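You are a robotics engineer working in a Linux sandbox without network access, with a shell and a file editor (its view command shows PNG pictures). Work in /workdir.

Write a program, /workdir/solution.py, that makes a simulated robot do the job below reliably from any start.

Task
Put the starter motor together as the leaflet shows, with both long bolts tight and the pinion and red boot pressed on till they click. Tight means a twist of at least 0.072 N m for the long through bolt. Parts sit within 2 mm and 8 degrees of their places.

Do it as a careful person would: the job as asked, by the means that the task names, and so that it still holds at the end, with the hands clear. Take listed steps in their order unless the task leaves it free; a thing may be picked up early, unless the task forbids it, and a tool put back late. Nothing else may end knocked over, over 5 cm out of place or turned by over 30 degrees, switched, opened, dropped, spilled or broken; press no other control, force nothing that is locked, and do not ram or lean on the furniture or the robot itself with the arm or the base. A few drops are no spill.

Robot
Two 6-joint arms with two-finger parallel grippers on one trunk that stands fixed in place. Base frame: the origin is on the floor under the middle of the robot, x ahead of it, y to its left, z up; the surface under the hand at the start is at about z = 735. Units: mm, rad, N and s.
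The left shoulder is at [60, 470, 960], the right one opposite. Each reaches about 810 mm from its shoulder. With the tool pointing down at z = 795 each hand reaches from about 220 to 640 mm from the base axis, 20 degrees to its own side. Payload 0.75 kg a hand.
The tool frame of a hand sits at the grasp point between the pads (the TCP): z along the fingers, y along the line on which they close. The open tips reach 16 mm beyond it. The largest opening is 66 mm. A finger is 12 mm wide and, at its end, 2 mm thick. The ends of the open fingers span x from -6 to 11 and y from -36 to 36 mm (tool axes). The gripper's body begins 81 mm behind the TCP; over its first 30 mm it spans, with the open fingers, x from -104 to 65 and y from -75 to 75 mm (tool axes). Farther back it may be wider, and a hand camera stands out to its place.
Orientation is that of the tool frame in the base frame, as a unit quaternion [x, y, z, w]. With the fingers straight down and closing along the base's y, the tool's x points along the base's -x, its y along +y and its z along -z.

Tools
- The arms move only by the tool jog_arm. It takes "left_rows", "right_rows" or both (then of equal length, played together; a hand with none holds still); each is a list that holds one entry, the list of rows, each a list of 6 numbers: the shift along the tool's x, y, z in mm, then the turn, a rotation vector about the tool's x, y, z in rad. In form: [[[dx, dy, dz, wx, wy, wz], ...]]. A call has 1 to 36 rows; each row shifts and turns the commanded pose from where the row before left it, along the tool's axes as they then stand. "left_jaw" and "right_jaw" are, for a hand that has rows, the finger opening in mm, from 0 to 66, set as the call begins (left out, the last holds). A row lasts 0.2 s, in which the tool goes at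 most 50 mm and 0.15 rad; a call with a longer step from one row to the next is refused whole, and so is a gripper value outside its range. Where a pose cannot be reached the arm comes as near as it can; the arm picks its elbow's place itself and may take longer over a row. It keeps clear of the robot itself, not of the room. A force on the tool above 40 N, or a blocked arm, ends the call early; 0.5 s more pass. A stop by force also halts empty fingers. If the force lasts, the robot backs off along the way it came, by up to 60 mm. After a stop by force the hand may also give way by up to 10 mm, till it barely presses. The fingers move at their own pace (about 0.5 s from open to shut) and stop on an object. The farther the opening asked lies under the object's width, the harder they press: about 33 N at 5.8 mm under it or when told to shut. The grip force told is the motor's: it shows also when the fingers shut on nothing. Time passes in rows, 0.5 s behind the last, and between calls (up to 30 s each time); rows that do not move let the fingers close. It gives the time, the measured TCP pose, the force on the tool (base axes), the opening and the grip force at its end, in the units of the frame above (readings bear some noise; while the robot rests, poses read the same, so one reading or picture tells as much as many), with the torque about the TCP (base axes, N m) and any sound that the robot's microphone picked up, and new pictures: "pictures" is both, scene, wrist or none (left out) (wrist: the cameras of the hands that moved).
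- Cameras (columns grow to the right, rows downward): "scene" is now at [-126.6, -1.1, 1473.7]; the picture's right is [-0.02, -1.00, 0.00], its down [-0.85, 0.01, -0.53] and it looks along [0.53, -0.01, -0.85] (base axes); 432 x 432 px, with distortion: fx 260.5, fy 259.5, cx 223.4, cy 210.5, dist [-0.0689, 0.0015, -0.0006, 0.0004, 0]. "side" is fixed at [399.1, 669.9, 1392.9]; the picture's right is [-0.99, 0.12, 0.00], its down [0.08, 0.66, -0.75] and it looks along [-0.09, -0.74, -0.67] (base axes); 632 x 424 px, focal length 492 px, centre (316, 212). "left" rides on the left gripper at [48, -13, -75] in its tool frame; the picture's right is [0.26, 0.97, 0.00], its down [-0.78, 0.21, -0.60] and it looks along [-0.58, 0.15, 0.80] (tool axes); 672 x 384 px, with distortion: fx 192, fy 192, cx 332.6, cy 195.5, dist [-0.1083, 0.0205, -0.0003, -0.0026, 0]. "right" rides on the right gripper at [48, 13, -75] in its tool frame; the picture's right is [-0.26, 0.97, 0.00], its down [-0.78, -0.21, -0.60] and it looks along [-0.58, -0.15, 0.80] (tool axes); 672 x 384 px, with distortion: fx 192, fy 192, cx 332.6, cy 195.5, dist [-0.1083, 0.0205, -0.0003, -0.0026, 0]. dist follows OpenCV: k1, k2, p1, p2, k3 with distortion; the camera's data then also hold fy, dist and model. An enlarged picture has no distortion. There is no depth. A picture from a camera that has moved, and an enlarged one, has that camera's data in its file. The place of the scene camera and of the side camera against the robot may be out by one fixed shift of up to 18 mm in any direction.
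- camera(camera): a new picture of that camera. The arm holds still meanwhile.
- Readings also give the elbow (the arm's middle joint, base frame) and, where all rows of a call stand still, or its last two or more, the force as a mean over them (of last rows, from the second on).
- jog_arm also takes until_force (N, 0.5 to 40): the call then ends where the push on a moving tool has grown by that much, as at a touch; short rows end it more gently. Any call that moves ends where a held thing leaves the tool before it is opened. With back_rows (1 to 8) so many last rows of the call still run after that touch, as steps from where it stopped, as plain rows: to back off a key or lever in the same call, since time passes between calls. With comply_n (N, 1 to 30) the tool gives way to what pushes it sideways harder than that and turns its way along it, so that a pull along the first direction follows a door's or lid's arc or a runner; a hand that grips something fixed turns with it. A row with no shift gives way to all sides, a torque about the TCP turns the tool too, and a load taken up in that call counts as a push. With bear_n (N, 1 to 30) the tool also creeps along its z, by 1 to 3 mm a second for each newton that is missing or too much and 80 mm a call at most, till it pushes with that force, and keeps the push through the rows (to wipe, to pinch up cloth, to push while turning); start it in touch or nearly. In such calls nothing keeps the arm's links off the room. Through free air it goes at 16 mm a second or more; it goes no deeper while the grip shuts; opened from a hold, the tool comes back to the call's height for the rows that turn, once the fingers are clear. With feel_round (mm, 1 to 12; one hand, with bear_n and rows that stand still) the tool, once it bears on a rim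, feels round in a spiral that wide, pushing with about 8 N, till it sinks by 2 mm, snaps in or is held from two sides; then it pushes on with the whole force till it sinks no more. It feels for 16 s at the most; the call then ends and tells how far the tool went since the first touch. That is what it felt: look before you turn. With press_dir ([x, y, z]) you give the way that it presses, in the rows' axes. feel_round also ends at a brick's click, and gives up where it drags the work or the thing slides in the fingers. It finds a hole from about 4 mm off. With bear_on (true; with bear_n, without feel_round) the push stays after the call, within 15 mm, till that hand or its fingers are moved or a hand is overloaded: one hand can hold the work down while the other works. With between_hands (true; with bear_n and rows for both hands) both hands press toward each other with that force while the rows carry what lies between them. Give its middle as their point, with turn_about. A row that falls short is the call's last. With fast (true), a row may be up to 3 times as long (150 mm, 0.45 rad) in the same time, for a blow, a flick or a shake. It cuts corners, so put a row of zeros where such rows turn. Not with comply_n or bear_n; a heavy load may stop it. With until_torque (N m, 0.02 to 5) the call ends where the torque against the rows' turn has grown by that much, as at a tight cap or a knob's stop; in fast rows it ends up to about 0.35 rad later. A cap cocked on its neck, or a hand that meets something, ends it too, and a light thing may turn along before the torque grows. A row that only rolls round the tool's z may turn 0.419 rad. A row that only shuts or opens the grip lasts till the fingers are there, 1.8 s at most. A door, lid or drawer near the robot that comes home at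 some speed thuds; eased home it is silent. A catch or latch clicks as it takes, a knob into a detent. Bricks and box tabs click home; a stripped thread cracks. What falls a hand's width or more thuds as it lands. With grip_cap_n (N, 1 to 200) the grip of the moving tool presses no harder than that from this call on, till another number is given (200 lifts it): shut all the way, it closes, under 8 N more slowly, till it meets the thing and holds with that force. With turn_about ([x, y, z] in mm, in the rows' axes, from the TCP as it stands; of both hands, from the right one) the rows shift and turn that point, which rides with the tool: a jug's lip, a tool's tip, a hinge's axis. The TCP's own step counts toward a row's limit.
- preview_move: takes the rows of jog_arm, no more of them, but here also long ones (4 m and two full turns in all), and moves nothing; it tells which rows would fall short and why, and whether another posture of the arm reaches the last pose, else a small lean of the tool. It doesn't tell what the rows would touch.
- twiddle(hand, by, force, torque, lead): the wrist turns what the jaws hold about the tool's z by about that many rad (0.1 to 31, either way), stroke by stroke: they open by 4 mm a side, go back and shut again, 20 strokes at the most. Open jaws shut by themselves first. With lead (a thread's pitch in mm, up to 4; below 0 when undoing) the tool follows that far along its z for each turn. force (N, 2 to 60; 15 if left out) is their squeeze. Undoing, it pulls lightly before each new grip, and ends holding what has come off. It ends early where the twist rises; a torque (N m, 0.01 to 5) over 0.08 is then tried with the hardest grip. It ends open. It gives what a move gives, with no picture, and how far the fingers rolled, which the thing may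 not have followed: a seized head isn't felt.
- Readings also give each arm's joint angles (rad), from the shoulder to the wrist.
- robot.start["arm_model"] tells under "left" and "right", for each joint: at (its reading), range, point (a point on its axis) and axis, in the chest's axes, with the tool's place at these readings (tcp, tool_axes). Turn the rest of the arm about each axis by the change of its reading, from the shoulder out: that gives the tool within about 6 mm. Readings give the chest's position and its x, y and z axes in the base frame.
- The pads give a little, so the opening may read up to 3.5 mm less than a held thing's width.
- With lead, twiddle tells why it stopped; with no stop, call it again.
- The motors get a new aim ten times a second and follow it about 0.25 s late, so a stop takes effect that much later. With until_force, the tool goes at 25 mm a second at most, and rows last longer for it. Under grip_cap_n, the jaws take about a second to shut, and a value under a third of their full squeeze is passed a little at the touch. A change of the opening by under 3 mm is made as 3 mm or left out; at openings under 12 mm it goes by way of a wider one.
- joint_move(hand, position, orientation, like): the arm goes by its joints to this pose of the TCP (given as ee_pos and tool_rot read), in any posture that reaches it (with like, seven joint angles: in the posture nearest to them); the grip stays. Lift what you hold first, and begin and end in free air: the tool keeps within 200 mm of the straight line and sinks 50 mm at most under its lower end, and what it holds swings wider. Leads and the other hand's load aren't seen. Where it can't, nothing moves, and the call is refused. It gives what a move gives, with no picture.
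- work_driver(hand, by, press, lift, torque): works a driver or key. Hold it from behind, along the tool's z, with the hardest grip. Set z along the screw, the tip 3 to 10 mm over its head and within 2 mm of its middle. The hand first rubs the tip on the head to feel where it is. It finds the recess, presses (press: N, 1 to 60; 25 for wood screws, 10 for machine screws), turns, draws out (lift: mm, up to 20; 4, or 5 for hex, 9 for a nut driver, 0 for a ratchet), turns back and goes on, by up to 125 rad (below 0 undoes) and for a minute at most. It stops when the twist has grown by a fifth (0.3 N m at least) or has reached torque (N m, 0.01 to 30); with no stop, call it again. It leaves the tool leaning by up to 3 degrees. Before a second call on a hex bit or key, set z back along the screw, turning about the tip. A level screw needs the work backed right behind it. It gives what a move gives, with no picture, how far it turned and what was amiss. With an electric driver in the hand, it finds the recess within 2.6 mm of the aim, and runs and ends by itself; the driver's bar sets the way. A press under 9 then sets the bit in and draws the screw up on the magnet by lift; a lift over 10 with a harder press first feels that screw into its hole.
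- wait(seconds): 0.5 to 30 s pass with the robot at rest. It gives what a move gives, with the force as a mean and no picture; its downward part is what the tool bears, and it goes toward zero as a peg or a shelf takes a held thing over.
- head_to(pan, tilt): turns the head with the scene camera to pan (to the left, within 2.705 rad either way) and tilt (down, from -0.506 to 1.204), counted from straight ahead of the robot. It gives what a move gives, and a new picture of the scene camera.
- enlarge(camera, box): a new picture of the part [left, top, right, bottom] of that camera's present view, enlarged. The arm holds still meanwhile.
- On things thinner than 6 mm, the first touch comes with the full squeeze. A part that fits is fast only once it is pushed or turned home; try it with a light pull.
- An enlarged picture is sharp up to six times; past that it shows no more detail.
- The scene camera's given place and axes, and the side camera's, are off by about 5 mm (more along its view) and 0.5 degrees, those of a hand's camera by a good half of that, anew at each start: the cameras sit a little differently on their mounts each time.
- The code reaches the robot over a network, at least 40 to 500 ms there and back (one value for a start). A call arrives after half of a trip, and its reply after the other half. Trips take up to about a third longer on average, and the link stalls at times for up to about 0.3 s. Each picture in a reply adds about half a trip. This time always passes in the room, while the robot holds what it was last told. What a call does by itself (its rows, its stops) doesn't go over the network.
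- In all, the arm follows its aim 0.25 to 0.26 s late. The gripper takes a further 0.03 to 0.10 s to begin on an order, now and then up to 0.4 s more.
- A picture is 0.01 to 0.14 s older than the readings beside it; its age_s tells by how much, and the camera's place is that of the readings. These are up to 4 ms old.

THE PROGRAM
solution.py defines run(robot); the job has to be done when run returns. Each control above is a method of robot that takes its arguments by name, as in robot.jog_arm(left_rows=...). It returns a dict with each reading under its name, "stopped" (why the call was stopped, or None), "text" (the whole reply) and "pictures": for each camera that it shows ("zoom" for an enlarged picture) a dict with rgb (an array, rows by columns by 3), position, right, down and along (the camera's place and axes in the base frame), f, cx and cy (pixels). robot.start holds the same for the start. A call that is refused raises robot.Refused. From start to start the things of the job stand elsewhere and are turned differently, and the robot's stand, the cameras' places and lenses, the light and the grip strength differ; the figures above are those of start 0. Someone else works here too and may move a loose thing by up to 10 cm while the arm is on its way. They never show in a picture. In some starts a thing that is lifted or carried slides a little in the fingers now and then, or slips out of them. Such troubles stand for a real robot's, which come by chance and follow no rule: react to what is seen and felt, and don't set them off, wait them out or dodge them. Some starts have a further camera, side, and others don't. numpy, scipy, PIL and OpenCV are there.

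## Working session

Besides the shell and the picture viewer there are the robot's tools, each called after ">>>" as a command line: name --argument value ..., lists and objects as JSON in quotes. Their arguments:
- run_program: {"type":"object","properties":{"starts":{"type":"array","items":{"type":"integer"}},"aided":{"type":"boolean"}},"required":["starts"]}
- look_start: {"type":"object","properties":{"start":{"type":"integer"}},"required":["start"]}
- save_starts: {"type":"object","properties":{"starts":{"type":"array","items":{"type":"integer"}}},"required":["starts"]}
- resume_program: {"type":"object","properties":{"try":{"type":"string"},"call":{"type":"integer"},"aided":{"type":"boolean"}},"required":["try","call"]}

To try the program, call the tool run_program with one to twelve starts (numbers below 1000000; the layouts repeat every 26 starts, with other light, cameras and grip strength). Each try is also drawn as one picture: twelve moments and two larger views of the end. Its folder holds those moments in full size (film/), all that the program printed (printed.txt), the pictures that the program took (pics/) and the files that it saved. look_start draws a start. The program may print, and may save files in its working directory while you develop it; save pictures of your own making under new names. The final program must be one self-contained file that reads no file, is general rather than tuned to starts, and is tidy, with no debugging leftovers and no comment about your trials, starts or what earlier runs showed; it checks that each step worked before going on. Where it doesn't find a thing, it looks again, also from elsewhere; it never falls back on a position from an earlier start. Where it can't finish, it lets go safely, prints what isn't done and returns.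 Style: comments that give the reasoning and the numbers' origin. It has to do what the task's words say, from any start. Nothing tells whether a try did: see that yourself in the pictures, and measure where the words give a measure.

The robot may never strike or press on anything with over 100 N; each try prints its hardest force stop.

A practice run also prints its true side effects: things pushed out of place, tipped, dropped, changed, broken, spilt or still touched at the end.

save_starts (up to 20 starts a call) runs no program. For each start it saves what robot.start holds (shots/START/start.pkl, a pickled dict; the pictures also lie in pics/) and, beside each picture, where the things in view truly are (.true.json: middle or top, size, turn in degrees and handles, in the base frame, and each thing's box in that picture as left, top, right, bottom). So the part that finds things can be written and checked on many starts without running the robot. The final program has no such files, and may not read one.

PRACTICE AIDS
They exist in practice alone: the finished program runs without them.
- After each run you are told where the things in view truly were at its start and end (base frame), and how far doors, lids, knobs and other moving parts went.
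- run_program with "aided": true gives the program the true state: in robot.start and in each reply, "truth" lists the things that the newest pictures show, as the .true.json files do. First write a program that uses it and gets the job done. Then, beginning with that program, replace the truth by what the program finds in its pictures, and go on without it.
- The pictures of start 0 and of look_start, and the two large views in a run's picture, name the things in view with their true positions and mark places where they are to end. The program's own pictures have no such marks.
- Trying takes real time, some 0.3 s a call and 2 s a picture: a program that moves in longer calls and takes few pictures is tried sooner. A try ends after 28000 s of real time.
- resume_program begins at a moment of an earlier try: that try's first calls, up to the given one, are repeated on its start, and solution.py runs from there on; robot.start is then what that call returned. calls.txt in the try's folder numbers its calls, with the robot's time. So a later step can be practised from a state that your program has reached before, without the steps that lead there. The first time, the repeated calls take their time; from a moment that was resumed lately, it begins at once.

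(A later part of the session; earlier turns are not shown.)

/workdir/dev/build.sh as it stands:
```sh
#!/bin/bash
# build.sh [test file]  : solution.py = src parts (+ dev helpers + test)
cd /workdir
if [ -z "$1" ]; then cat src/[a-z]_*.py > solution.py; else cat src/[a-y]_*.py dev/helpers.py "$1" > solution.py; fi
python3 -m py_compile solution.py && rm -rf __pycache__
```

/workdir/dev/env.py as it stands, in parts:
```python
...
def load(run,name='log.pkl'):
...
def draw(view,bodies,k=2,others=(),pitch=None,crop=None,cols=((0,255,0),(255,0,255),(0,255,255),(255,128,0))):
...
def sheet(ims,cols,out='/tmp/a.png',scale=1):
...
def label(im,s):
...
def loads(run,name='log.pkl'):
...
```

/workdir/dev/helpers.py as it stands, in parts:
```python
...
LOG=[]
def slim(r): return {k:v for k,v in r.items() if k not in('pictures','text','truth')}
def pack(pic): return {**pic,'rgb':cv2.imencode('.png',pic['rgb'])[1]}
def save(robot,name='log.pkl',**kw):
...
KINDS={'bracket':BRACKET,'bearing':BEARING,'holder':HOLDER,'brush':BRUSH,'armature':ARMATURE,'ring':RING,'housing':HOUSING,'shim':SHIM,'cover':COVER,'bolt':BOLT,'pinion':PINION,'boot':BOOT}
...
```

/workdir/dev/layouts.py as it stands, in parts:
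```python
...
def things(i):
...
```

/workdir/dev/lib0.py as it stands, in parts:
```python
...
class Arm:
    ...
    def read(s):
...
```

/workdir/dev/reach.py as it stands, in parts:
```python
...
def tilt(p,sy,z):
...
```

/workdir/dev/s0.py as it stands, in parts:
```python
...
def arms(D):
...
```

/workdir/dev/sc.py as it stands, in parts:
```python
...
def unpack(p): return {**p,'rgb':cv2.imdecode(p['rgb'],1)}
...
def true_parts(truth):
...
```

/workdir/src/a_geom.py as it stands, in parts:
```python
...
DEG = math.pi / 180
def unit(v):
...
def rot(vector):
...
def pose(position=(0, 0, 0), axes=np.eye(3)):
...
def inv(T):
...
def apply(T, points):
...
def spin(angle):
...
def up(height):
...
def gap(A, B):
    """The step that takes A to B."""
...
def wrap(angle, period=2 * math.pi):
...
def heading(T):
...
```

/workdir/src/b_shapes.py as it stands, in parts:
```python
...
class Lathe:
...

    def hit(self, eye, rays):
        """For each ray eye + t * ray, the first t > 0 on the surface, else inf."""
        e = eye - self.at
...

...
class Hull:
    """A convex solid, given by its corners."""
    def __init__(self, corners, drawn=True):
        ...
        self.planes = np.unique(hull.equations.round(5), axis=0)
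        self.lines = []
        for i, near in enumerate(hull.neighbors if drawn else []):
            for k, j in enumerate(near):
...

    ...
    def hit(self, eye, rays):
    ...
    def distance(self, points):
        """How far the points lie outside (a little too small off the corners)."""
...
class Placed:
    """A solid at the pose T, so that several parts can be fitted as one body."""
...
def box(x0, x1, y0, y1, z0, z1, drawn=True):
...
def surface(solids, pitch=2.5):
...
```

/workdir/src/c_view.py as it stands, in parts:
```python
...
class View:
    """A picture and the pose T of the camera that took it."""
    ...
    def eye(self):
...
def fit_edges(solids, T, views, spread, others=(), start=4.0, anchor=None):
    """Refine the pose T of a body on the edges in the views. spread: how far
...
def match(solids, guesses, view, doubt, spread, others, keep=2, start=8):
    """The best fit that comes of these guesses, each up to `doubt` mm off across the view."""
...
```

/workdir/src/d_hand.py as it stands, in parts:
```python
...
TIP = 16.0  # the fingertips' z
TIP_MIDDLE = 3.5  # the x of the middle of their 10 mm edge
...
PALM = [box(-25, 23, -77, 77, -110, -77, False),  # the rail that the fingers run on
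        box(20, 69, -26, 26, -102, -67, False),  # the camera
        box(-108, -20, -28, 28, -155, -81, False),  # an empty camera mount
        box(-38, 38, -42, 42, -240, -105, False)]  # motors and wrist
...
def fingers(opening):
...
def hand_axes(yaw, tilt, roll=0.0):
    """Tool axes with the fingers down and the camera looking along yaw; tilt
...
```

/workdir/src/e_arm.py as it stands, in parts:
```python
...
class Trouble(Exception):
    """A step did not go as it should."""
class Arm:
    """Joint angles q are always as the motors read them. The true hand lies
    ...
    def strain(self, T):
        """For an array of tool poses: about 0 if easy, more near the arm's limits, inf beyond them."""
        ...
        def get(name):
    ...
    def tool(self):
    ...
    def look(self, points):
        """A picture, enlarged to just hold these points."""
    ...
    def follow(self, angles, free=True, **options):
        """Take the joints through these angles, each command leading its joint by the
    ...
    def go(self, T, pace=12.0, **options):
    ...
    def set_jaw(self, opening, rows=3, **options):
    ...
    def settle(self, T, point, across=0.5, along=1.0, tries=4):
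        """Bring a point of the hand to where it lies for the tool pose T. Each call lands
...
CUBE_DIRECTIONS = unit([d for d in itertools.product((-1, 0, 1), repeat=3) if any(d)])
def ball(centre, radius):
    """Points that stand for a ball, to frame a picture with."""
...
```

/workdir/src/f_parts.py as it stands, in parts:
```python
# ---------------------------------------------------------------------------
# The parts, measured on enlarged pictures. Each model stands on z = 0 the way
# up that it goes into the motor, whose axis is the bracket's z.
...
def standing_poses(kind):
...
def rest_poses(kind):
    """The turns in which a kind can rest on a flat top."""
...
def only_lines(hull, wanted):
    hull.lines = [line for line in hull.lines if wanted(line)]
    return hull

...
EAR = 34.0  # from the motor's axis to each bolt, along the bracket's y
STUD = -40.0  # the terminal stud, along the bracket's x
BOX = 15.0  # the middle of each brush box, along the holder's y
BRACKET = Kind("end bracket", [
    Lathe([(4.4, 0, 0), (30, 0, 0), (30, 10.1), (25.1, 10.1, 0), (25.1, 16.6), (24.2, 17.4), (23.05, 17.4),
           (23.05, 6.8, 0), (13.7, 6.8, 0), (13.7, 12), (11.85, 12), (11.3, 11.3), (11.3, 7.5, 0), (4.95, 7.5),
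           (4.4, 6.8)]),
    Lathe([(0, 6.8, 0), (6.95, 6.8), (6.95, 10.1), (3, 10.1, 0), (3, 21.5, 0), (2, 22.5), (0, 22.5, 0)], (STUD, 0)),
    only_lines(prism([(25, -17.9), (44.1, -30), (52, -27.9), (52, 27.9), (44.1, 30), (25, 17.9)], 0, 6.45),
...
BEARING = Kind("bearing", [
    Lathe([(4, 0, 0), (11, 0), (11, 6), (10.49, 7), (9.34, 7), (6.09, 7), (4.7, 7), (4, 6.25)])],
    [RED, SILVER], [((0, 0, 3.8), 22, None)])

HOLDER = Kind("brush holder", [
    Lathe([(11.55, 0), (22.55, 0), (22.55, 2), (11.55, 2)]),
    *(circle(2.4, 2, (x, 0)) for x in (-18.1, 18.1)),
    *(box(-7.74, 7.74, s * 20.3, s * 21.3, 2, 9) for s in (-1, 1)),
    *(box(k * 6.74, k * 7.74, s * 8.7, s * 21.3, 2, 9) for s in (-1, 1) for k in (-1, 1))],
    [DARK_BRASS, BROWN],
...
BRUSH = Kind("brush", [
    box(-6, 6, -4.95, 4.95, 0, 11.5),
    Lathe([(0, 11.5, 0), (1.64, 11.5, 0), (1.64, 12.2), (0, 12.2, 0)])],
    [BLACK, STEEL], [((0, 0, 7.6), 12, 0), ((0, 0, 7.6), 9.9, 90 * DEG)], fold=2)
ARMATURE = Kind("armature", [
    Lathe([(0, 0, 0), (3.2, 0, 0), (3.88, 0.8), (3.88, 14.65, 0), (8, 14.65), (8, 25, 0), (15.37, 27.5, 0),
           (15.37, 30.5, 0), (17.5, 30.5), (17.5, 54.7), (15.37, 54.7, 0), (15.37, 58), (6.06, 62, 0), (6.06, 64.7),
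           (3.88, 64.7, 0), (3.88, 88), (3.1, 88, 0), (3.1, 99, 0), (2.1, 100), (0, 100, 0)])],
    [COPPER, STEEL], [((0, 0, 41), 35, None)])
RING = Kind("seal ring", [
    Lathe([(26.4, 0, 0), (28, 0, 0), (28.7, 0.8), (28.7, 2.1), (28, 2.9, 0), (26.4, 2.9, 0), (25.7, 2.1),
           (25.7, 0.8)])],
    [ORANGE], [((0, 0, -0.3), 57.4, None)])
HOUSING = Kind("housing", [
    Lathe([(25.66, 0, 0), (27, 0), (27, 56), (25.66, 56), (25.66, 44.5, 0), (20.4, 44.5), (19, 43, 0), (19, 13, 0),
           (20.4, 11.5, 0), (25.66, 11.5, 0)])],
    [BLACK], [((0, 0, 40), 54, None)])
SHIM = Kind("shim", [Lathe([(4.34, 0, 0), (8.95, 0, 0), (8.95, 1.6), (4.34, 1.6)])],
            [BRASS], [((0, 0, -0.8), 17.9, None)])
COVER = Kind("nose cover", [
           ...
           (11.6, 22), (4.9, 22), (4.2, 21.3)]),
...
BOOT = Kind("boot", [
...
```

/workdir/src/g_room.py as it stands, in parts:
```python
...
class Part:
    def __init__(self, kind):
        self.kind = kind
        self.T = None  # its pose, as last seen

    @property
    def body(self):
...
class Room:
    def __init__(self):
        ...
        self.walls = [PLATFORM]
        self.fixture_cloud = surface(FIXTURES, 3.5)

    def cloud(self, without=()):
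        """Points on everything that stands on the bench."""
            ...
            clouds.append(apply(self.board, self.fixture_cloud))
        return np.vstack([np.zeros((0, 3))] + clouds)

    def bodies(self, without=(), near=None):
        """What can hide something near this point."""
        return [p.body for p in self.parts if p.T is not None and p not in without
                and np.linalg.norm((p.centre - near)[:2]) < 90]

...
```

View /tmp/a.png

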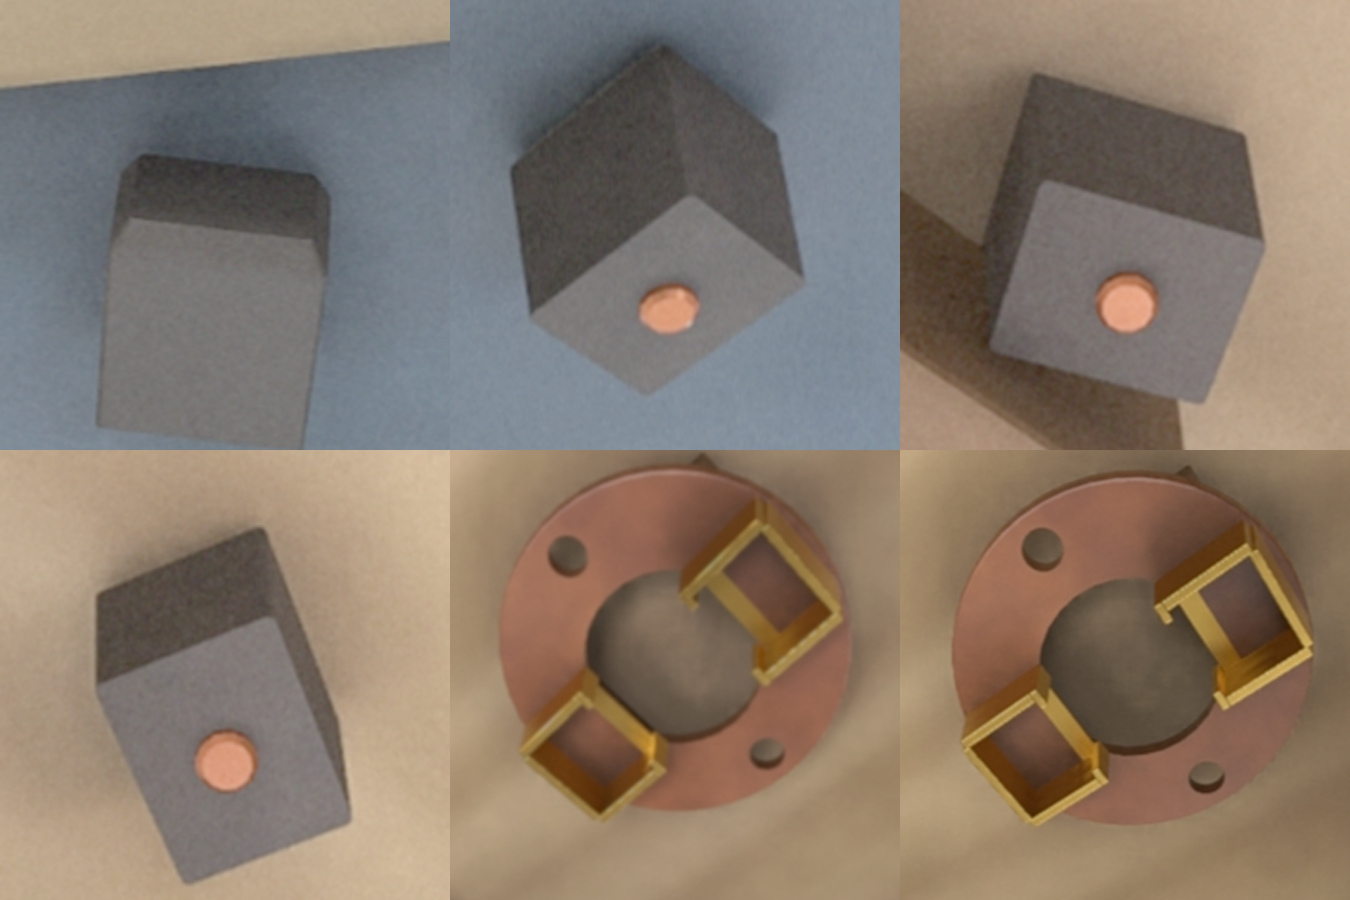

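```bash
cd /workdir; python3 - <<'E'
s=open('/workdir/src/b_shapes.py').read()
a=s.index("        self.lines = []\n"); b=s.index("    def hit(self, eye, rays):\n        rate")
s=s[:a]+'''        self.lines, self.creases = [], []  # sharp edges; blunt ones, which only show in outline
        for i, near in enumerate(hull.neighbors if drawn else []):
            for k, j in enumerate(near):
                line, planes = hull.points[np.delete(hull.simplices[i], k)], hull.equations[[i, j]]
                if i < j and planes[0, :3] @ planes[1, :3] < 0.9:
                    self.lines.append(line)
                elif i < j and planes[0, :3] @ planes[1, :3] < 0.999:
                    self.creases.append((line, planes))

    def edges(self, eye, pitch):
        points, tangents = [np.zeros((0, 3))], [np.zeros((0, 3))]
        for a, b in self.lines + [line for line, planes in self.creases if np.prod(planes @ [*eye, 1]) < 0]:
            n = max(1, int(np.linalg.norm(b - a) / pitch))
            points.append(a + np.outer((np.arange(n) + 0.5) / n, b - a))
            tangents.append(np.tile(unit(b - a), (n, 1)))
        return np.vstack(points), np.vstack(tangents)

'''+s[b:]
open('/workdir/src/b_shapes.py','w').write(s)
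s=open('/workdir/src/f_parts.py').read()
s=s.replace("    box(-6, 6, -4.95, 4.95, 0, 11.5),\n","    Hull([(x * (6 - taper), y * (4.95 - taper), z) for x in (-1, 1) for y in (-1, 1)\n          for taper, z in ((0.85, 0), (0, 2.2), (0, 11.5))]),\n")
s=s.replace("    hull.lines = [line for line in hull.lines if wanted(line)]\n","    hull.lines, hull.creases = [line for line in hull.lines if wanted(line)], []\n")
s=s.replace("[((0, 0, 3.8), 22, None)]","[((0, 0, 3.2), 22, None)]")
open('/workdir/src/f_parts.py','w').write(s)

s=open('/workdir/src/g_room.py').read()
s=s.replace('''        self.T = None  # its pose, as last seen
''','''        self.T = None  # its pose, as last seen
        self.in_motor = None  # its pose in the bracket's frame, once it is fitted
''')
s=s.replace('''        self.fixture_cloud = surface(FIXTURES, 3.5)
''','''        self.fixture_cloud = surface(FIXTURES, 3.5)
        self.clutter = np.zeros((0, 3))
''')
s=s.replace("return np.vstack([np.zeros((0, 3))] + clouds)","return np.vstack([self.clutter] + clouds)")
s=s.replace('''        return [p.body for p in self.parts if p.T is not None and p not in without
                and np.linalg.norm((p.centre - near)[:2]) < 90]''','''        return [(FIXTURES, self.board)] + [p.body for p in self.parts if p.T is not None and p not in without
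                                           and np.linalg.norm((p.centre - near)[:2]) < 90]''')
open('/workdir/src/g_room.py','w').write(s)
E
cat > src/j_plan.py <<'E'


# ---------------------------------------------------------------------------
# Choosing a grasp that suits both where a part lies and where it has to go
# ---------------------------------------------------------------------------

class Grasp(NamedTuple):
    T: np.ndarray  # the tool in the part's frame
    point: np.ndarray  # between the fingertips, in the part's frame
    width: float
    lean: float  # of the fingers from the part's axis, in degrees

    @property
    def opening(self):
        """Leaves each finger 5 mm of room."""
        return min(self.width + 10, 66)


class Plan(NamedTuple):
    cost: float
    arm: Arm
    grasp: Grasp
    target: np.ndarray  # the part's pose where it is put down


@functools.lru_cache(maxsize=None)
def grasps(kind):
    """The fingers lean only about the line on which they close, so that their faces stay flat on the part."""
    found = []
    for point, width, direction in kind.grips:
        turns = np.arange(0, 360, 15) * DEG if direction is None else direction + np.array([0, math.pi])
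        for lean in (0, 6, 12, 18, 24, 30, 36, 42, 45, 48):
            for side, turn in itertools.product((-1, 1) if lean else (1,), turns):
                axes = rot(Z * (turn - 90 * DEG)) @ hand_axes(0, side * lean * DEG)
                # A leaning fingertip has one corner low: it goes that much higher, and a little past the middle.
                tip = point + Z * math.sin(2 * lean * DEG) + axes[:, 2] * [1, 1, 0] * min(3.0, 0.12 * width)
                T = pose(tip, axes) @ pose((-TIP_MIDDLE, 0, -TIP))
                if min(hull.distance(apply(inv(T), kind.cloud)).min() for hull in PALM) > 5:
                    found.append(Grasp(T, np.array(point, float), width, lean))
    return found


def look_alikes(kind, T):
    """The poses that count as T."""
    count = kind.fold if kind.fold in (1, 2) else 24
    return [T @ spin(2 * math.pi * k / count) for k in range(count)]


def approach(T):
    """The way nearest to straight up on which a part stays between the fingers of a tool at T."""
    return unit(Z - T[:3, 1] * T[2, 1])


def leeway(room, T, opening, cloud):
    """The room that the hand has on its way down to T, beyond the least it needs: the
    fingertips are placed to about 1 mm, and the palm swings a good deal more."""
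    least = FAR
    for height in (0, 14, 35):
        P = pose(approach(T) * height) @ T
        least = min(least, room.clearance(P, fingers(opening), cloud) - 0.8, room.clearance(P, PALM, cloud) - 5)
        if least < 0:
            break
    return least


def plan_move(room, arms, part, source, targets, rise=0.0, most_lean=90):
    """The easiest way to take a part from source to one of the targets, coming down from `rise`
    above it; None if no one grasp will do."""
    choices = [g for g in grasps(part.kind) if g.lean <= most_lean]
    in_part, cloud = np.array([g.T for g in choices]), room.cloud([part])
    picks, places = source @ in_part, np.array(targets)[:, None] @ in_part
    # The more a hand leans, the less of the part its fingers cover.
    leaning = sum((np.arccos(np.clip(-T[..., 2, 2], -1, 1)) / (28 * DEG)) ** 2 for T in (picks, places))
    costs = np.array([arm.strain(picks) + arm.strain(up(30) @ picks) + 1.5 * arm.strain(places)
                      + 0.5 * arm.strain(up(rise) @ places) + leaning for arm in arms])
    clouds = [cloud[np.linalg.norm((cloud - T[:3, 3])[:, :2], axis=1) < 230] for T in (source, targets[0])]
    known, best = {}, None

    def room_at(T, opening, cloud):
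        key = (T.round(1) + 0).tobytes(), opening
        if key not in known:
            known[key] = leeway(room, T, opening, cloud)
        return known[key]

    for index in np.argsort(costs, axis=None):
        a, t, g = np.unravel_index(index, costs.shape)
        cost, grasp = costs[a, t, g], choices[g]
        if not np.isfinite(cost) or (best and cost > best.cost):
            break
        least = room_at(picks[g], grasp.opening, clouds[0])
        if least >= 0:
            spare = least, room_at(places[t, g], min(grasp.width + RELEASE, 66), clouds[1])
            cost += sum(max(0, 3 - s) / 2 for s in spare)
            if spare[1] >= 0 and (best is None or cost < best.cost):
                best = Plan(cost, arms[a], grasp, targets[t])
    return best


RELEASE = 5.0  # by how much the fingers open to let go


def free_spots(room, part, near):
    """Places on the board with nothing within 60 mm, the nearest first."""
    grid = apply(room.board, [(x, y, 0) for x in range(-100, 121, 20) for y in range(-260, 261, 20)])
    cloud = room.cloud([part])[::7, :2]
    space = np.array([np.linalg.norm(cloud - p[:2], axis=1).min() for p in grid]) - part.kind.radius
    cost = np.linalg.norm(grid - near, axis=1) / 100 + np.maximum(60 - space, 0) / 8
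    return grid[np.argsort(cost)]


def plan_detour(room, arms, part, targets, rise, most_lean):
    """Where no one grasp will do: a first move to a free spot, from which a second one will."""
    kind, best = part.kind, None
    standing = [look_alikes(kind, R) for R in standing_poses(kind)[::2]]
    lying = [[R @ spin(k * 90 * DEG) for k in range(4)] for R in rest_poses(kind)[::3] if abs(R[2, 2]) < 0.5]
    # A long thing is not stood on its end; one that is upside down is first laid on its side.
    upside_down = part.T[2, 2] < -0.5
    ways = lying if upside_down or kind.height > 2.5 * kind.radius else standing
    spots = []
    for spot in free_spots(room, part, (part.centre + targets[0][:3, 3]) / 2):
        if all(np.linalg.norm(spot - other) > 70 for other in spots):
            spots.append(spot)
            for turns in ways:
                poses = [pose(spot - Z * apply(R, kind.outline - kind.middle)[:, 2].min()) @ R @ pose(-kind.middle) for R in turns]
                first = plan_move(room, arms, part, part.T, poses)
                second = first and plan_move(room, arms, part, first.target, targets, rise, most_lean)
                if first and (second or upside_down):
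                    cost = first.cost + (second.cost if second else 100)
                    best = min(best or first._replace(cost=np.inf), first._replace(cost=cost), key=lambda plan: plan.cost)
            if best or len(spots) == 4:
                return best
E
cat > src/k_work.py <<'E'


# ---------------------------------------------------------------------------
# The leaflet's steps
# ---------------------------------------------------------------------------

class Step(NamedTuple):
    kind: Kind
    seat: tuple  # where its foot belongs, in the bracket's frame
    guide: Kind  # the part that it has to get into or over
    mouth: float  # how high over the seat it gets to the first tight place
    clear: float  # how high over the seat it is clear of all the rest
    drop: float  # from how high over the seat it may be let go
    squeeze: float  # N
    most_lean: float = 48


STEPS = [
    Step(BEARING, (0, 0, 7.5), BRACKET, 4.5, 16, 1.8, 20),
    Step(HOLDER, (0, 0, 12), BRACKET, 6.5, 12, 1.5, 15),
    Step(BRUSH, (0, BOX, 14), HOLDER, 7, 10, 1.8, 15, 30),
    Step(BRUSH, (0, -BOX, 14), HOLDER, 7, 14, 1.8, 15, 30),
    Step(ARMATURE, (0, 0, 0), BRACKET, 14.5, 27, 1.0, 200),
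    Step(RING, (0, 0, 10.1), BRACKET, 7.3, 92, 2.5, 3),
    Step(HOUSING, (0, 0, 13), ARMATURE, 35, 88, 1.0, 200),
    Step(SHIM, (0, 0, 64.7), ARMATURE, 35.3, 38, 3.0, 10),
    Step(COVER, (0, 0, 64.3), ARMATURE, 35.7, 37, 1.0, 200),
    Step(BOLT, (0, EAR, 4.5), COVER, 69.7, 72, 8.0, 20),
    Step(BOLT, (0, -EAR, 4.5), COVER, 69.7, 75, 8.0, 20),
    Step(PINION, (0, 0, 88), ARMATURE, 12, 13, 5.0, 200),
    Step(BOOT, (STUD, 0, 10.1), BRACKET, 12.4, 14, 5.0, 20)]
# The large and the plain are looked for first, so that the small are not mistaken for bits of them.
SEARCH_ORDER = [BRACKET, COVER, HOUSING, ARMATURE, BOOT, RING, HOLDER, BEARING, SHIM, BOLT, PINION, BRUSH]
SEEN = 0.38  # a part is there if this share of its edges is; true fits give 0.45 to 0.7


class Hold:
    """A part in a hand."""

    def __init__(self, arm, part, grasp):
        self.arm, self.part, self.grasp = arm, part, grasp
        self.in_tool = inv(arm.tool) @ part.T
        # The fingers have drawn it to their middle.
        self.in_tool[1, 3] -= apply(self.in_tool, grasp.point)[1]

    @property
    def T(self):
        return self.arm.tool @ self.in_tool

    @property
    def hull(self):
        kind = self.part.kind
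        ends = [(kind.radius * math.cos(a), kind.radius * math.sin(a), z)
                for a in np.arange(12) * 30 * DEG for z in (0, kind.height)]
        return Hull(apply(self.in_tool, ends), False)

    def tool_for(self, T):
        return T @ inv(self.in_tool)


class Job:
    def __init__(self, robot):
        self.robot, self.room = robot, Room()
        self.arms = [Arm(robot, side) for side in ("left", "right")]
        self.bracket = Part(BRACKET)
        self.room.parts = [self.bracket] + [Part(step.kind) for step in STEPS]
        self.misses = []  # (kind, place) where a close look did not find it
        self.scene = self.hold = None

    # -- finding

    def get_ready(self):
        for arm in self.arms:
            self.room.park(arm)
        self.scene = View(self.robot.head_to(pan=0.0, tilt=0.9)["pictures"]["scene"])
        survey = Survey(overview(self.robot, "scene", self.scene))
        board = survey.board()
        if board.share < SEEN:
            raise Trouble("the parts board is not in sight")
        # The board lies level on the bench and its size is known: that corrects the camera's given place.
        self.room.board = pose([*board.T[:2, 3], BOARD_Z]) @ spin(heading(board.T))
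        for view in (self.scene, survey.view):
            view.T = self.room.board @ inv(board.T) @ view.T
        leaflet = survey.leaflet()
        if leaflet is not None:
            self.room.walls.append(Hull(apply(leaflet, LEAFLET.corners), False))
        self.take_stock(survey)
        if self.bracket.T is None:
            raise Trouble("the end bracket is not in sight")
        self.bracket.T = pose([*self.bracket.T[:2, 3], BOARD_Z]) @ spin(heading(self.bracket.T))
        self.bracket.in_motor = np.eye(4)
        for arm in self.arms:
            self.use(arm)
            calibrate(arm, self.room, self.bracket)

    def use(self, arm):
        for other in self.arms:
            if other is not arm:
                self.room.park(other)

    def missed(self, kind, place):
        return sum(k is kind and np.linalg.norm(p - place) < 12 for k, p in self.misses)

    def take_stock(self, survey, only=None):
        """Place the loose parts by a survey, or only this one."""
        room = self.room
        wanted = [only] if only else [p for p in room.parts if p.in_motor is None]
        for part in room.parts:
            if part.T is not None and part not in wanted:
                survey.take(part.body, 2)
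        for part in sorted(wanted, key=lambda p: SEARCH_ORDER.index(p.kind)):
            part.T = next((T for score, share, T in survey.candidates(part.kind, room)
                           if score > 0.03 and self.missed(part.kind, apply(T, part.kind.middle)) < 2), None)
            if part.T is not None:
                survey.take(part.body, 2)
        if not only:
            for body in [p.body for p in room.parts if p.T is not None] + [(FIXTURES, room.board), (room.walls, np.eye(4))]:
                survey.take(body, 6)
            room.clutter = survey.clutter()

    def search(self, part):
        """Look over the bench from the head; failing that, from the hands, which see behind things."""
        for arm in self.arms:
            self.room.park(arm)
        self.take_stock(Survey(overview(self.robot, "scene", self.scene)))
        for x, y in itertools.product((70, -40), (150, -150, 300, 0, -300)):
            if part.T is not None:
                return
            arm, spot = self.viewpoint(apply(self.room.board, (x, y, 0)), 150, 0)
            self.room.travel(arm, spot, jaw=66)
            view = arm.view_of(self.robot.camera(camera=arm.side)["pictures"][arm.side])
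            survey = Survey(overview(self.robot, arm.side, view))
            survey.take(view.hand, 3)
            self.take_stock(survey, part)

    def viewpoint(self, point, distance, yaw, arms=None):
        """The arm and pose that look at a point most easily; the other arm makes way."""
        yaws, tilts = [yaw + d for d in (0, -25, 25, -50, 50)], [12, 6, 18, 24, 30, 36, 42, 48]
        for farther in (0, 30, 60):
            spots = [(*spot, arm) for arm in arms or self.arms
                     for spot in itertools.islice(self.room.viewpoints(arm, point, distance + farther, yaws, tilts), 1)]
            if spots:
                _, T, arm = min(spots, key=lambda spot: spot[0])
                self.use(arm)
                return arm, T
        raise Trouble("a place is out of both hands' sight")

    def surroundings(self, view, part):
        return [view.hand] + self.room.bodies([part], part.centre)

    def frame(self, part, T, margin):
        """Points to frame what shows of a part at T."""
        points = apply(T, part.kind.outline)
        if part.kind is BOLT and self.room.on_rest(BOLT, T):
            points = apply(T, [Z * 55, Z * BOLT.height])
        return (points[:, None] + margin * CUBE_DIRECTIONS).reshape(-1, 3)

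    def locate(self, part):
        """Find out from close by how a loose part lies."""
        for _ in range(6):
            if part.T is None:
                self.search(part)
            if part.T is None:
                break
            top = np.r_[part.centre[:2], apply(part.T, part.kind.outline)[:, 2].max()]
            arm, spot = self.viewpoint(top, 45, 50 * self.missed(part.kind, part.centre))
            self.room.travel(arm, spot, jaw=66)
            view = arm.look(self.frame(part, part.T, 16))
            fit = recognise(part.kind, part.T, view, self.room, self.surroundings(view, part), 15)
            note("locate", part.kind, view, fit)
            if fit.share > SEEN:
                part.T = fit.T
                return
            self.misses.append((part.kind, part.centre))
            part.T = None
        raise Trouble(f"the {part.kind.name} is not to be found")

    # -- picking up

    def pick(self, part, plan, squeeze):
        arm, grasp, kind = plan.arm, plan.grasp, part.kind
        self.use(arm)
        T = part.T @ grasp.T
        tips = apply(T, (TIP_MIDDLE, 0, TIP))
        above = min(apply(part.T, kind.outline)[:, 2].max() - tips[2], 25) + 9
        self.room.travel(arm, pose(approach(T) * above) @ T, margin=10, jaw=grasp.opening)
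        # A last look, from almost where the hand will grip, takes out the arm's own errors.
        view = arm.look(self.frame(part, part.T, 6))
        others = self.surroundings(view, part)
        fit = match(kind.solids, [part.T], view, 5, [3, 3, 3, 0.01, 0.01, 0.05], others, start=5.5)
        note("pregrasp", kind, view, fit)
        if fit.share < SEEN:
            raise Trouble(f"the {kind.name} is not where it was")
        part.T = fit.T if kind.fold else fit.T @ spin(heading(inv(fit.T) @ part.T))
        T, point = part.T @ grasp.T, apply(inv(grasp.T), grasp.point)
        arm.go(pose(approach(T) * above / 2) @ T)
        arm.go(T)
        arm.settle(T, point, across=0.9, along=0.6, tries=6)
        note("grasp", kind, miss=apply(arm.tool, point) - apply(T, point))
        arm.set_jaw(0, rows=1, grip_cap_n=squeeze)
        arm.set_jaw(0, rows=3)
        note("shut", kind, width=arm.width)
        if not grasp.width - 5 < arm.width < grasp.width + 2:
            raise Trouble(f"the fingers shut to {arm.width:.1f} mm on the {kind.name}")
        self.hold = Hold(arm, part, grasp)
        lift = 56 if kind is BOLT and self.room.on_rest(kind, part.T) else 18
        part.T = None
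        arm.go(up(lift) @ arm.tool)
        self.check_hold()

    def check_hold(self):
        """See how the part sits in the fingers; it may have slid since the last look."""
        hold = self.hold
        arm, kind = hold.arm, hold.part.kind
        if arm.width < hold.grasp.width - 5:
            raise Trouble(f"the {kind.name} has left the fingers")
        view = arm.look(self.frame(hold.part, hold.T, 4))
        others = [view.hand] + self.room.bodies([hold.part], hold.T[:3, 3])
        # Between flat fingers it can shift along them and swing about the closing line, but little else.
        axes = np.kron(np.eye(2), arm.tool[:3, :3])
        grip = apply(hold.T, hold.grasp.point)
        solids = [Placed(solid, pose(-hold.grasp.point)) for solid in kind.solids]
        T = pose(grip, hold.T[:3, :3])
        spread = axes @ np.diag(np.square([2, 0.5, 2, 0.02, 0.05, 0.03])) @ axes.T
        fit = match(solids, [T], view, 2.5, spread, others, start=5.5)
        if fit.share < SEEN + 0.07:
            swings = [pose(grip, rot(axes[:3, 1] * a * DEG) @ T[:3, :3]) for a in range(-36, 37, 6)]
            fit = max(fit, match(solids, swings, view, 8, 4 * spread, others, 3), key=lambda f: f.evidence)
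        fit = fit._replace(T=fit.T @ pose(-hold.grasp.point))
        note("hold", kind, view, fit, change=gap(hold.in_tool, inv(view.tool) @ fit.T))
        if fit.share < SEEN - 0.08:
            raise Trouble(f"the {kind.name} is not seen in the fingers")
        hold.in_tool = inv(view.tool) @ fit.T

    # -- the motor

    @property
    def fitted(self):
        return [p for p in self.room.parts if p.in_motor is not None]

    def guide(self, step):
        return next(p for p in self.fitted if p.kind is step.guide)

    def sight_motor(self, arm, point, guide=None):
        """Take the motor's place afresh from a picture of what lies round this point of it."""
        view = arm.look(np.vstack([ball(point, 24), ball(self.bracket.centre, 30)]))
        hidden = [view.hand] + ([(self.hold.part.kind.solids, self.hold.T)] if self.hold else [])
        hidden += self.room.bodies(self.fitted, point)
        solids = [Placed(solid, p.in_motor) for p in self.fitted for solid in p.kind.solids]
        level = pose(self.bracket.T[:3, 3]) @ spin(heading(self.bracket.T))
        fit = match(solids, [level], view, 3, [2, 2, 2, 0.004, 0.004, 0.02], hidden, start=4)
        note("motor", BRACKET, view, fit, solids=solids, change=gap(self.bracket.T, fit.T))
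        if fit.share < 0.3:
            raise Trouble("the motor is not where it was")
        for part in self.fitted:
            part.T = fit.T @ part.in_motor
        if guide is not None and guide is not self.bracket:
            self.refit(guide, view, hidden)
        return view

    def refit(self, part, view, hidden):
        """A fitted part has some play: the armature leans in its bearing, the others shift and turn."""
        spread = [0.2, 0.2, 0.2, 0.012, 0.012, 0.01] if part.kind is ARMATURE else [0.4, 0.4, 0.2, 0.003, 0.003, 0.02]
        fit = fit_edges(part.kind.solids, part.T, [view], spread, hidden + [p.body for p in self.fitted if p is not part], 5.5)
        note("refit", part.kind, view, fit, change=gap(part.T, fit.T))
        if fit.share > SEEN and fit.length > 100:
            part.T, part.in_motor = fit.T, inv(self.bracket.T) @ fit.T

    def course(self, step, height):
        """The pose of a step's part at this height over its seat."""
        guide, seat = self.guide(step), np.array(step.seat, float)
        # The guide's mouth may lie off its ideal place; the armature gives way as the part goes down.
        mouth = (*seat[:2], 100 if step.guide is ARMATURE else 0)
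        off = apply(guide.in_motor, mouth) - mouth
        if step.guide is COVER:
            off = apply(guide.in_motor @ spin(-round(heading(guide.in_motor) / math.pi) * math.pi), mouth) - mouth
        share = min(max(height, 0) / step.mouth, 1) if step.guide is ARMATURE else 1
        turn = wrap(heading(guide.in_motor), math.pi) if step.guide is HOLDER else 0
        return self.bracket.T @ pose(seat + off * [share, share, 0] + Z * height) @ spin(turn)

    def aim(self, T):
        """The tool pose that puts the held part at T, or at what counts as T, with the least turn."""
        kind = self.hold.part.kind
        turn = heading(inv(T) @ self.hold.T)
        return self.hold.tool_for(T @ spin(turn - wrap(turn, 2 * math.pi / kind.fold) if kind.fold in (1, 2) else turn))

    def height(self, step):
        return apply(inv(self.bracket.T), self.hold.T[:3, 3])[2] - step.seat[2]

    def lower(self, step):
        """Go down in short moves, which keep the push under 8 N, until the part goes no farther."""
        arm = self.hold.arm
        while True:
            height = self.height(step)
            arm.go(self.aim(self.course(step, max(height - 6, -3.5))), free=False)
            note("lower", step.kind, h=self.height(step), off=gap(self.course(step, self.height(step)), self.hold.T)[:2], F=arm.force)
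            if self.height(step) > height - 0.8 or self.height(step) < 0.3:
                return self.height(step)

    def insert(self, step, plan):
        hold, arm = self.hold, self.hold.arm
        turn = spin(heading(inv(self.course(step, 0)) @ plan.target))
        self.room.travel(arm, hold.tool_for(self.course(step, step.clear + 9) @ turn), [hold.hull], margin=8)
        height = step.clear + 9
        for attempt in range(8):
            self.check_hold()
            self.sight_motor(arm, self.course(step, min(height, step.mouth))[:3, 3], self.guide(step))
            if attempt == 0:
                arm.go(self.aim(self.course(step, step.clear + 3)))
                height = step.mouth + 3.5
                arm.go(self.aim(self.course(step, height)))
                continue
            arm.settle(self.aim(self.course(step, height)), hold.in_tool[:3, 3], across=0.5, along=1.5)
            note("settled", step.kind, off=gap(self.course(step, height), hold.T))
            reached = self.lower(step)
            if reached < step.drop:
                return
            height = reached + 3.5
            arm.go(self.aim(self.course(step, height + 1)))
        raise Trouble(f"the {step.kind.name} does not go in")

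    def let_go(self):
        """Take the push off, open a little and leave upward."""
        hold, arm = self.hold, self.hold.arm
        arm.follow([arm.q], free=False)
        hold.part.T, self.hold = hold.T, None
        arm.set_jaw(min(hold.grasp.width + RELEASE, 66), grip_cap_n=200)
        tips = apply(arm.tool, (TIP_MIDDLE, 0, TIP))
        above = min(apply(hold.part.T, hold.part.kind.outline)[:, 2].max() - tips[2], 25) + 6
        arm.go(pose(approach(arm.tool) * above) @ arm.tool)
        arm.go(up(15) @ arm.tool, jaw=66)

    def inspect(self, step, part, arm):
        """How far the part lies from its seat: sideways, in height, and in tilt."""
        self.sight_motor(arm, part.centre)
        view = arm.look(self.frame(part, part.T, 6))
        others = self.surroundings(view, part)
        seated = self.course(step, 0)
        seated = seated @ spin(heading(inv(seated) @ part.T))
        fit = match(part.kind.solids, [seated, part.T], view, 2, [1.5, 1.5, 2, 0.03, 0.03, 0.05], others, start=5.5)
        note("inspect", part.kind, view, fit, off=gap(pose(step.seat), inv(self.bracket.T) @ fit.T))
        part.T = fit.T
        return fit

    def assemble(self, step):
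        part = min((p for p in self.room.parts if p.kind is step.kind and p.in_motor is None),
                   key=lambda p: np.inf if p.T is None else -p.centre[1])
        for _ in range(4):
            self.locate(part)
            targets = look_alikes(step.kind, self.course(step, step.drop))
            plan = plan_move(self.room, self.arms, part, part.T, targets, step.clear + 9, step.most_lean)
            if plan:
                break
            plan = plan_detour(self.room, self.arms, part, targets, step.clear + 9, step.most_lean)
            if not plan:
                raise Trouble(f"there is no way to take hold of the {step.kind.name}")
            note("detour", step.kind, cost=plan.cost, arm=plan.arm.side, lean=plan.grasp.lean)
            self.pick(part, plan, step.squeeze)
            self.put_down(plan.target)
        note("plan", step.kind, cost=plan.cost, arm=plan.arm.side, lean=plan.grasp.lean)
        self.pick(part, plan, step.squeeze)
        self.insert(step, plan)
        self.let_go()
        self.inspect(step, part, plan.arm)
        part.in_motor = inv(self.bracket.T) @ part.T

    def put_down(self, T):
        hold = self.hold
        self.room.travel(hold.arm, hold.tool_for(up(14) @ T), [hold.hull], margin=8)
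        self.check_hold()
        for height in (6, 1, -4):
            hold.arm.go(hold.tool_for(up(height) @ T), free=height > 3)
        self.let_go()
E
cat >> dev/helpers.py <<'E'
ROBOT=[None]; EVENTS=[]
class Recorder:
    def __init__(s,robot): s._r=robot; s.start=robot.start; s.Refused=robot.Refused; s.n=0; s.clock=0; ROBOT[0]=s
    def __getattr__(s,name):
        f=getattr(s._r,name)
        def call(**k):
            r=f(**k); s.n+=1; s.clock=r.get('clock',s.clock)
            if name not in('enlarge','camera','head_to'):
                kk={a:b for a,b in k.items() if 'rows' not in a}
                LOG.append(dict(tag='call',name=name,n=s.n,args=kk,text=r['text'] if name!='jog_arm' or r['stopped'] or 'bear_n' in k or 'sound' in r['text'].lower() or 'heard' in r['text'].lower() else None,reply=slim(r)))
            else:
                s.pic=list(r['pictures'].values())[0]
                if k.get('camera')=='scene': LOG.append(dict(tag='tile',n=s.n,pic=pack(s.pic)))
            return r
        return call
def note(what,kind=None,view=None,fit=None,**kw):
    r=ROBOT[0]; e=dict(tag='note',what=what,kind=kind and kind.name,n=r.n,t=r.clock,**kw)
    if 'solids' in e: e['solids']=[(p.kind.name,p.in_motor) for p in JOB[0].fitted]
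    if view is not None:
        if not hasattr(view,'packed'): view.packed=dict(rgb=cv2.imencode('.jpg',view.rgb,[cv2.IMWRITE_JPEG_QUALITY,97,cv2.IMWRITE_JPEG_SAMPLING_FACTOR,cv2.IMWRITE_JPEG_SAMPLING_FACTOR_444])[1],f=view.f[0],fy=view.f[1],cx=view.centre[0],cy=view.centre[1],dist=view.dist)
        e.update(pic=view.packed,cam=view.T,tool=view.tool,w=getattr(view,'width_',None),hand=np.array([h.corners for h in view.hand[0]][0]))
        j=JOB[0]; e['world']=[(p.kind.name,p.T) for p in j.room.parts if p.T is not None]; e['board']=j.room.board
        e['held']=j.hold and (j.hold.part.kind.name,j.hold.T)
    if fit is not None: e.update(T=fit.T,share=fit.share,length=fit.length)
    LOG.append(e)
JOB=[None]
E
cat > dev/t7.py <<'E'
def run(robot):
    robot=Recorder(robot); job=JOB[0]=Job(robot)
    try:
        job.get_ready()
        for step in STEPS[:NSTEPS]:
            job.assemble(step); save(robot)
    except Exception as e: print(traceback.format_exc()[-500:])
    save(robot); print('cpu %.0f'%time.process_time())
NSTEPS=9
E
cat > dev/rd.py <<'E'
"""rd.py RUN START [kinds|all] [pics]: print the notes of a try"""
exec(open('/workdir/dev/sc.py').read())
NAMES={k.name:k for k in KINDS.values()}
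def view_of(e): return View(unpack(e['pic']),e['cam'])
def fmt(v):
    if isinstance(v,np.ndarray):
        if len(v)==6: return '[%s|%s]'%(' '.join('%.1f'%x for x in v[:3]),' '.join('%.1f'%x for x in v[3:]/DEG))
        return '[%s]'%' '.join('%.1f'%x for x in v)
    return '%.2f'%v if isinstance(v,float) else str(v)
SKIP={'tag','what','kind','n','t','pic','cam','tool','w','hand','world','board','held','T','solids','length'}
def line(e): return '%d %.0fs %s %s '%(e['n'],e['t'],e['what'],(e['kind'] or '').split()[-1][:5] if e['kind'] else '')+' '.join('%s'%fmt(v) if k in('change','off','miss','share','h') else '%s=%s'%(k,fmt(v)) for k,v in e.items() if k not in SKIP)
def picture(e,k=1,crop=None):
    v=view_of(e); hand=(fingers(2*(abs(e['hand'][0,1])-1.65+1.77)),e['tool'])
    if 'T' not in e: im=draw(v,[],k)
    else:
        solids=[Placed(s,T) for n,T in e['solids'] for s in NAMES[n].solids] if 'solids' in e else NAMES[e['kind']].solids
        im=draw(v,[(solids,e['T'])],k,others=[hand],crop=crop)
    return label(im,'%d %s %.2f'%(e['n'],e['what'],e.get('share',0)))
if __name__=='__main__':
    d=loads(int(sys.argv[1]))[int(sys.argv[2])] if 0 else pickle.load(open(glob.glob('/workdir/runs/%03d_start%s/log.pkl'%(int(sys.argv[1]),sys.argv[2]))[0],'rb'))
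    a,b=(map(int,sys.argv[3].split('-')) if len(sys.argv)>3 else (0,1e9)); whats=sys.argv[4].split(',') if len(sys.argv)>4 else []
    ims=[]; low=[]
    for e in d['log']:
        if not a<=e['n']<=b: continue
        if e['tag']=='note' and e['what']=='lower': low.append('%.1f(%.1f,%.1f)'%(e['h'],*e['off'])); continue
        if e['tag']=='call' and e['text'] or e['tag']=='note':
            if low: print('   lower',*low); low=[]
        if e['tag']=='call' and e['text'] and e['name']!='joint_move': print(e['n'],e['name'],e['args'],[l for l in e['text'].split('\n') if not l.startswith(('left_','right_','clock','chest','head'))])
        if e['tag']=='note':
            print(line(e))
            if 'pic' in e and (e['what'] in whats or 'all' in whats): ims.append(picture(e))
    if low: print('   lower',*low)
    if ims: sheet(ims[-12:],2 if len(ims)<5 else 3,scale=1 if len(ims)<5 else .72)
E
dev/build.sh dev/t7.py; cat > dev/pl.py <<'E'
exec(open('/workdir/dev/sc.py').read())
from layouts import things
class Rb: pass
for s in map(int,sys.argv[1:]):
    r=Rb(); r.start=pickle.load(open(f'shots/{s}/start.pkl','rb')); job=Job(r); room=job.room
    P=true_parts(things(s)); room.parts=P; job.bracket=[p for p in P if p.kind is BRACKET][0]; job.bracket.in_motor=np.eye(4); room.board=job.bracket.T@pose([-27,0,0])
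    room.clutter=apply(room.board,box(-122,-88,-165,-48,0,33).cloud(5))
    out=[]; t0=time.time()
    for st in STEPS:
        c=[p for p in P if p.kind is st.kind and p.in_motor is None]
        if not c: continue
        p=max(c,key=lambda p:p.centre[1]); tg=look_alikes(st.kind,job.course(st,st.drop))
        pl=plan_move(room,job.arms,p,p.T,tg,st.clear+9,st.most_lean); tag=''
        if not pl: pl=plan_detour(room,job.arms,p,tg,st.clear+9,st.most_lean); tag='*'
        out.append(st.kind.name.split()[-1][:3]+tag+(':NONE' if not pl else ':%s%d/%.0f'%(pl.arm.side[0],pl.grasp.lean,pl.cost)))
        p.in_motor=pose(st.seat); p.T=job.bracket.T@p.in_motor
    print(s,*out,'%.0fs'%(time.time()-t0))
E
(python3 dev/pl.py $(seq 0 12) > /tmp/o1 2>&1 &  python3 dev/pl.py $(seq 13 25) >/tmp/o2 2>&1; wait); cat /tmp/o1 /tmp/o2
```

```text
0 bea*:NONE hol:l24/6 bru:l24/7 bru:r12/2 arm:l24/2 rin:l24/6 hou:l24/5 shi:r12/1 cov:r12/1 bol:r18/2 bol:r12/0 pin:l30/9 boo*:NONE 23s
1 bea*:NONE hol:r18/2 bru:r24/6 bru:r6/1 arm:l36/10 rin:r30/8 hou:r30/7 shi:r0/0 cov:r0/0 bol:r0/0 bol:r0/0 pin:r0/0 boo*:r45/15 23s
2 bea*:NONE hol:l12/3 bru:l18/4 bru:r30/6 arm:l12/1 rin:l12/3 hou:l18/1 shi:l24/2 cov:r24/5 bol:r30/4 bol:r18/1 pin:r24/3 boo*:NONE 24s
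3 bea*:NONE hol:r18/4 bru:l18/9 bru:r6/1 arm:l36/7 rin:l30/11 hou:l30/6 shi:r0/0 cov:r0/0 bol:r6/0 bol:r0/0 pin:r0/0 boo*:NONE 23s
4 bea*:NONE hol:l24/6 bru:l18/7 bru:r6/1 arm:l24/3 rin:l24/6 hou:l24/4 shi:r12/1 cov:r12/1 bol:r18/1 bol:r6/0 pin:r30/10 boo:r42/22 22s
5 bea*:NONE hol:r18/3 bru:l30/29 bru:r0/1 arm:r24/3 rin:r36/12 hou:l45/15 shi:r0/0 cov:r0/0 bol:r6/0 bol:r0/0 pin:r6/0 boo:r48/16 22s
6 bea*:NONE hol:l18/4 bru:l18/5 bru:r30/7 arm:l18/2 rin:l18/5 hou:l24/2 shi:r24/4 cov:r30/5 bol:r30/6 bol:r24/2 pin:r36/11 boo*:NONE 19s
7 bea*:NONE hol:l12/3 bru:l6/5 bru:l24/3 arm:l18/1 rin:l18/4 hou:l18/2 shi:r6/0 cov:r6/0 bol:r12/1 bol:r6/0 pin:r42/6 boo*:NONE 22s
8 bea*:NONE hol:l18/4 bru*:NONE bru:r30/20 arm:l48/12 rin:l18/4 hou:l18/3 shi:r24/4 cov:r24/7 bol:r30/6 bol:r24/2 pin:r30/4 boo*:NONE 19s
9 bea*:NONE hol:l12/3 bru*:NONE arm:l12/1 rin:l12/3 hou:l30/3 shi:l24/2 cov:r24/5 bol:r30/4 bol:r18/1 pin:l0/24 boo*:NONE 29s
10 bea*:NONE hol:r24/5 bru:l30/10 bru:r0/1 arm:l24/2 rin:l30/8 hou:l24/4 shi:r0/0 cov:r0/0 bol:r6/0 bol:r0/0 pin:r6/6 boo*:r42/13 26s
11 bea*:NONE hol:l6/1 bru:l6/2 bru:l18/3 arm:l6/0 rin:l0/2 hou:l0/0 shi:l12/0 cov:r24/5 bol:r30/7 bol:r18/2 pin:l12/1 boo*:NONE 21s
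12 bea*:NONE hol:l12/3 bru:l12/2 bru:l30/5 arm:l18/1 rin:l12/3 hou:l18/1 shi:l24/2 cov:r24/5 bol:r30/4 bol:r18/1 pin:r24/4 boo*:NONE 22s
13 bea*:NONE hol:r24/6 bru*:l18/20 bru:r0/1 arm:r36/9 rin:r42/17 hou:r42/14 shi:r6/0 cov:r6/0 bol:r12/1 bol:r6/0 pin:r6/1 boo*:NONE 24s
14 bea*:NONE hol:l24/7 bru:l30/10 bru:r12/2 arm:l24/3 rin:l24/7 hou:l30/4 shi:r12/1 cov:r12/1 bol:r18/1 bol:r12/0 pin:l30/5 boo:r42/17 21s
15 bea*:NONE hol:l6/1 bru:l0/1 bru:l0/1 arm:l0/0 rin:l0/2 hou:l0/0 shi:l12/0 cov:r24/5 bol:r30/7 bol:r18/2 pin:r18/8 boo*:NONE 23s
16 bea*:NONE hol:l6/1 bru:l0/1 bru:l30/17 arm:l6/0 rin:l0/2 hou:l6/0 shi:l18/1 cov:r18/3 bol:r24/3 bol:r12/1 pin:r18/2 boo*:NONE 23s
17 bea*:NONE hol:l24/6 bru:l30/8 bru:r12/2 arm:l24/2 rin:l24/6 hou:l24/5 shi:r12/1 cov:r12/1 bol:r18/2 bol:r12/0 pin:r6/25 boo*:NONE 26s
18 bea*:NONE hol:l0/1 bru:l0/1 bru:l6/2 arm:l6/0 rin:l6/2 hou:l6/0 shi:l18/1 cov:r36/6 bol:r36/11 bol:r24/3 pin:l6/0 boo*:NONE 19s
19 bea*:NONE hol:l12/3 bru:l12/3 bru:l24/5 arm:l18/1 rin:l12/4 hou:l18/2 shi:r6/0 cov:r6/1 bol:r18/1 bol:r6/0 pin:r6/1 boo*:l42/17 24s
20 bea*:NONE hol:r24/4 bru:l18/8 bru:r12/2 arm*:NONE rin:l36/8 hou:l30/4 shi:r0/0 cov:r0/0 bol:r6/0 bol:r0/0 pin:r24/3 boo*:NONE 25s
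21 bea*:NONE hol:r18/3 bru:r24/7 bru:r0/1 arm:l42/15 rin:r36/12 hou:l42/13 shi:r0/0 cov:r0/0 bol:r6/0 bol:r0/0 pin:r0/0 boo*:NONE 24s
22 bea*:NONE hol:l6/2 bru:l0/1 bru:l24/3 arm:l6/1 rin:l6/2 hou:l12/0 shi:r18/1 cov:r18/2 bol:r24/3 bol:r12/0 pin:l24/3 boo*:NONE 23s
23 bea*:NONE hol:r24/4 bru:l24/7 bru:r6/1 arm:l30/4 rin:l36/8 hou:l30/4 shi:r0/0 cov:r0/0 bol:r6/0 bol:r0/0 pin:r18/2 boo*:NONE 26s
24 bea*:NONE hol:r18/2 bru*:NONE bru:r6/1 arm:r24/4 rin:r30/9 hou:l36/8 shi:r0/0 cov:r6/0 bol:r0/0 bol:r0/0 pin:r6/1 boo*:NONE 27s
25 bea*:NONE hol:l12/3 bru:l12/3 bru:l30/6 arm:l18/1 rin:l12/3 hou:l18/1 shi:l24/2 cov:r24/3 bol:r30/4 bol:r18/1 pin:r18/4 boo*:NONE 25s
```

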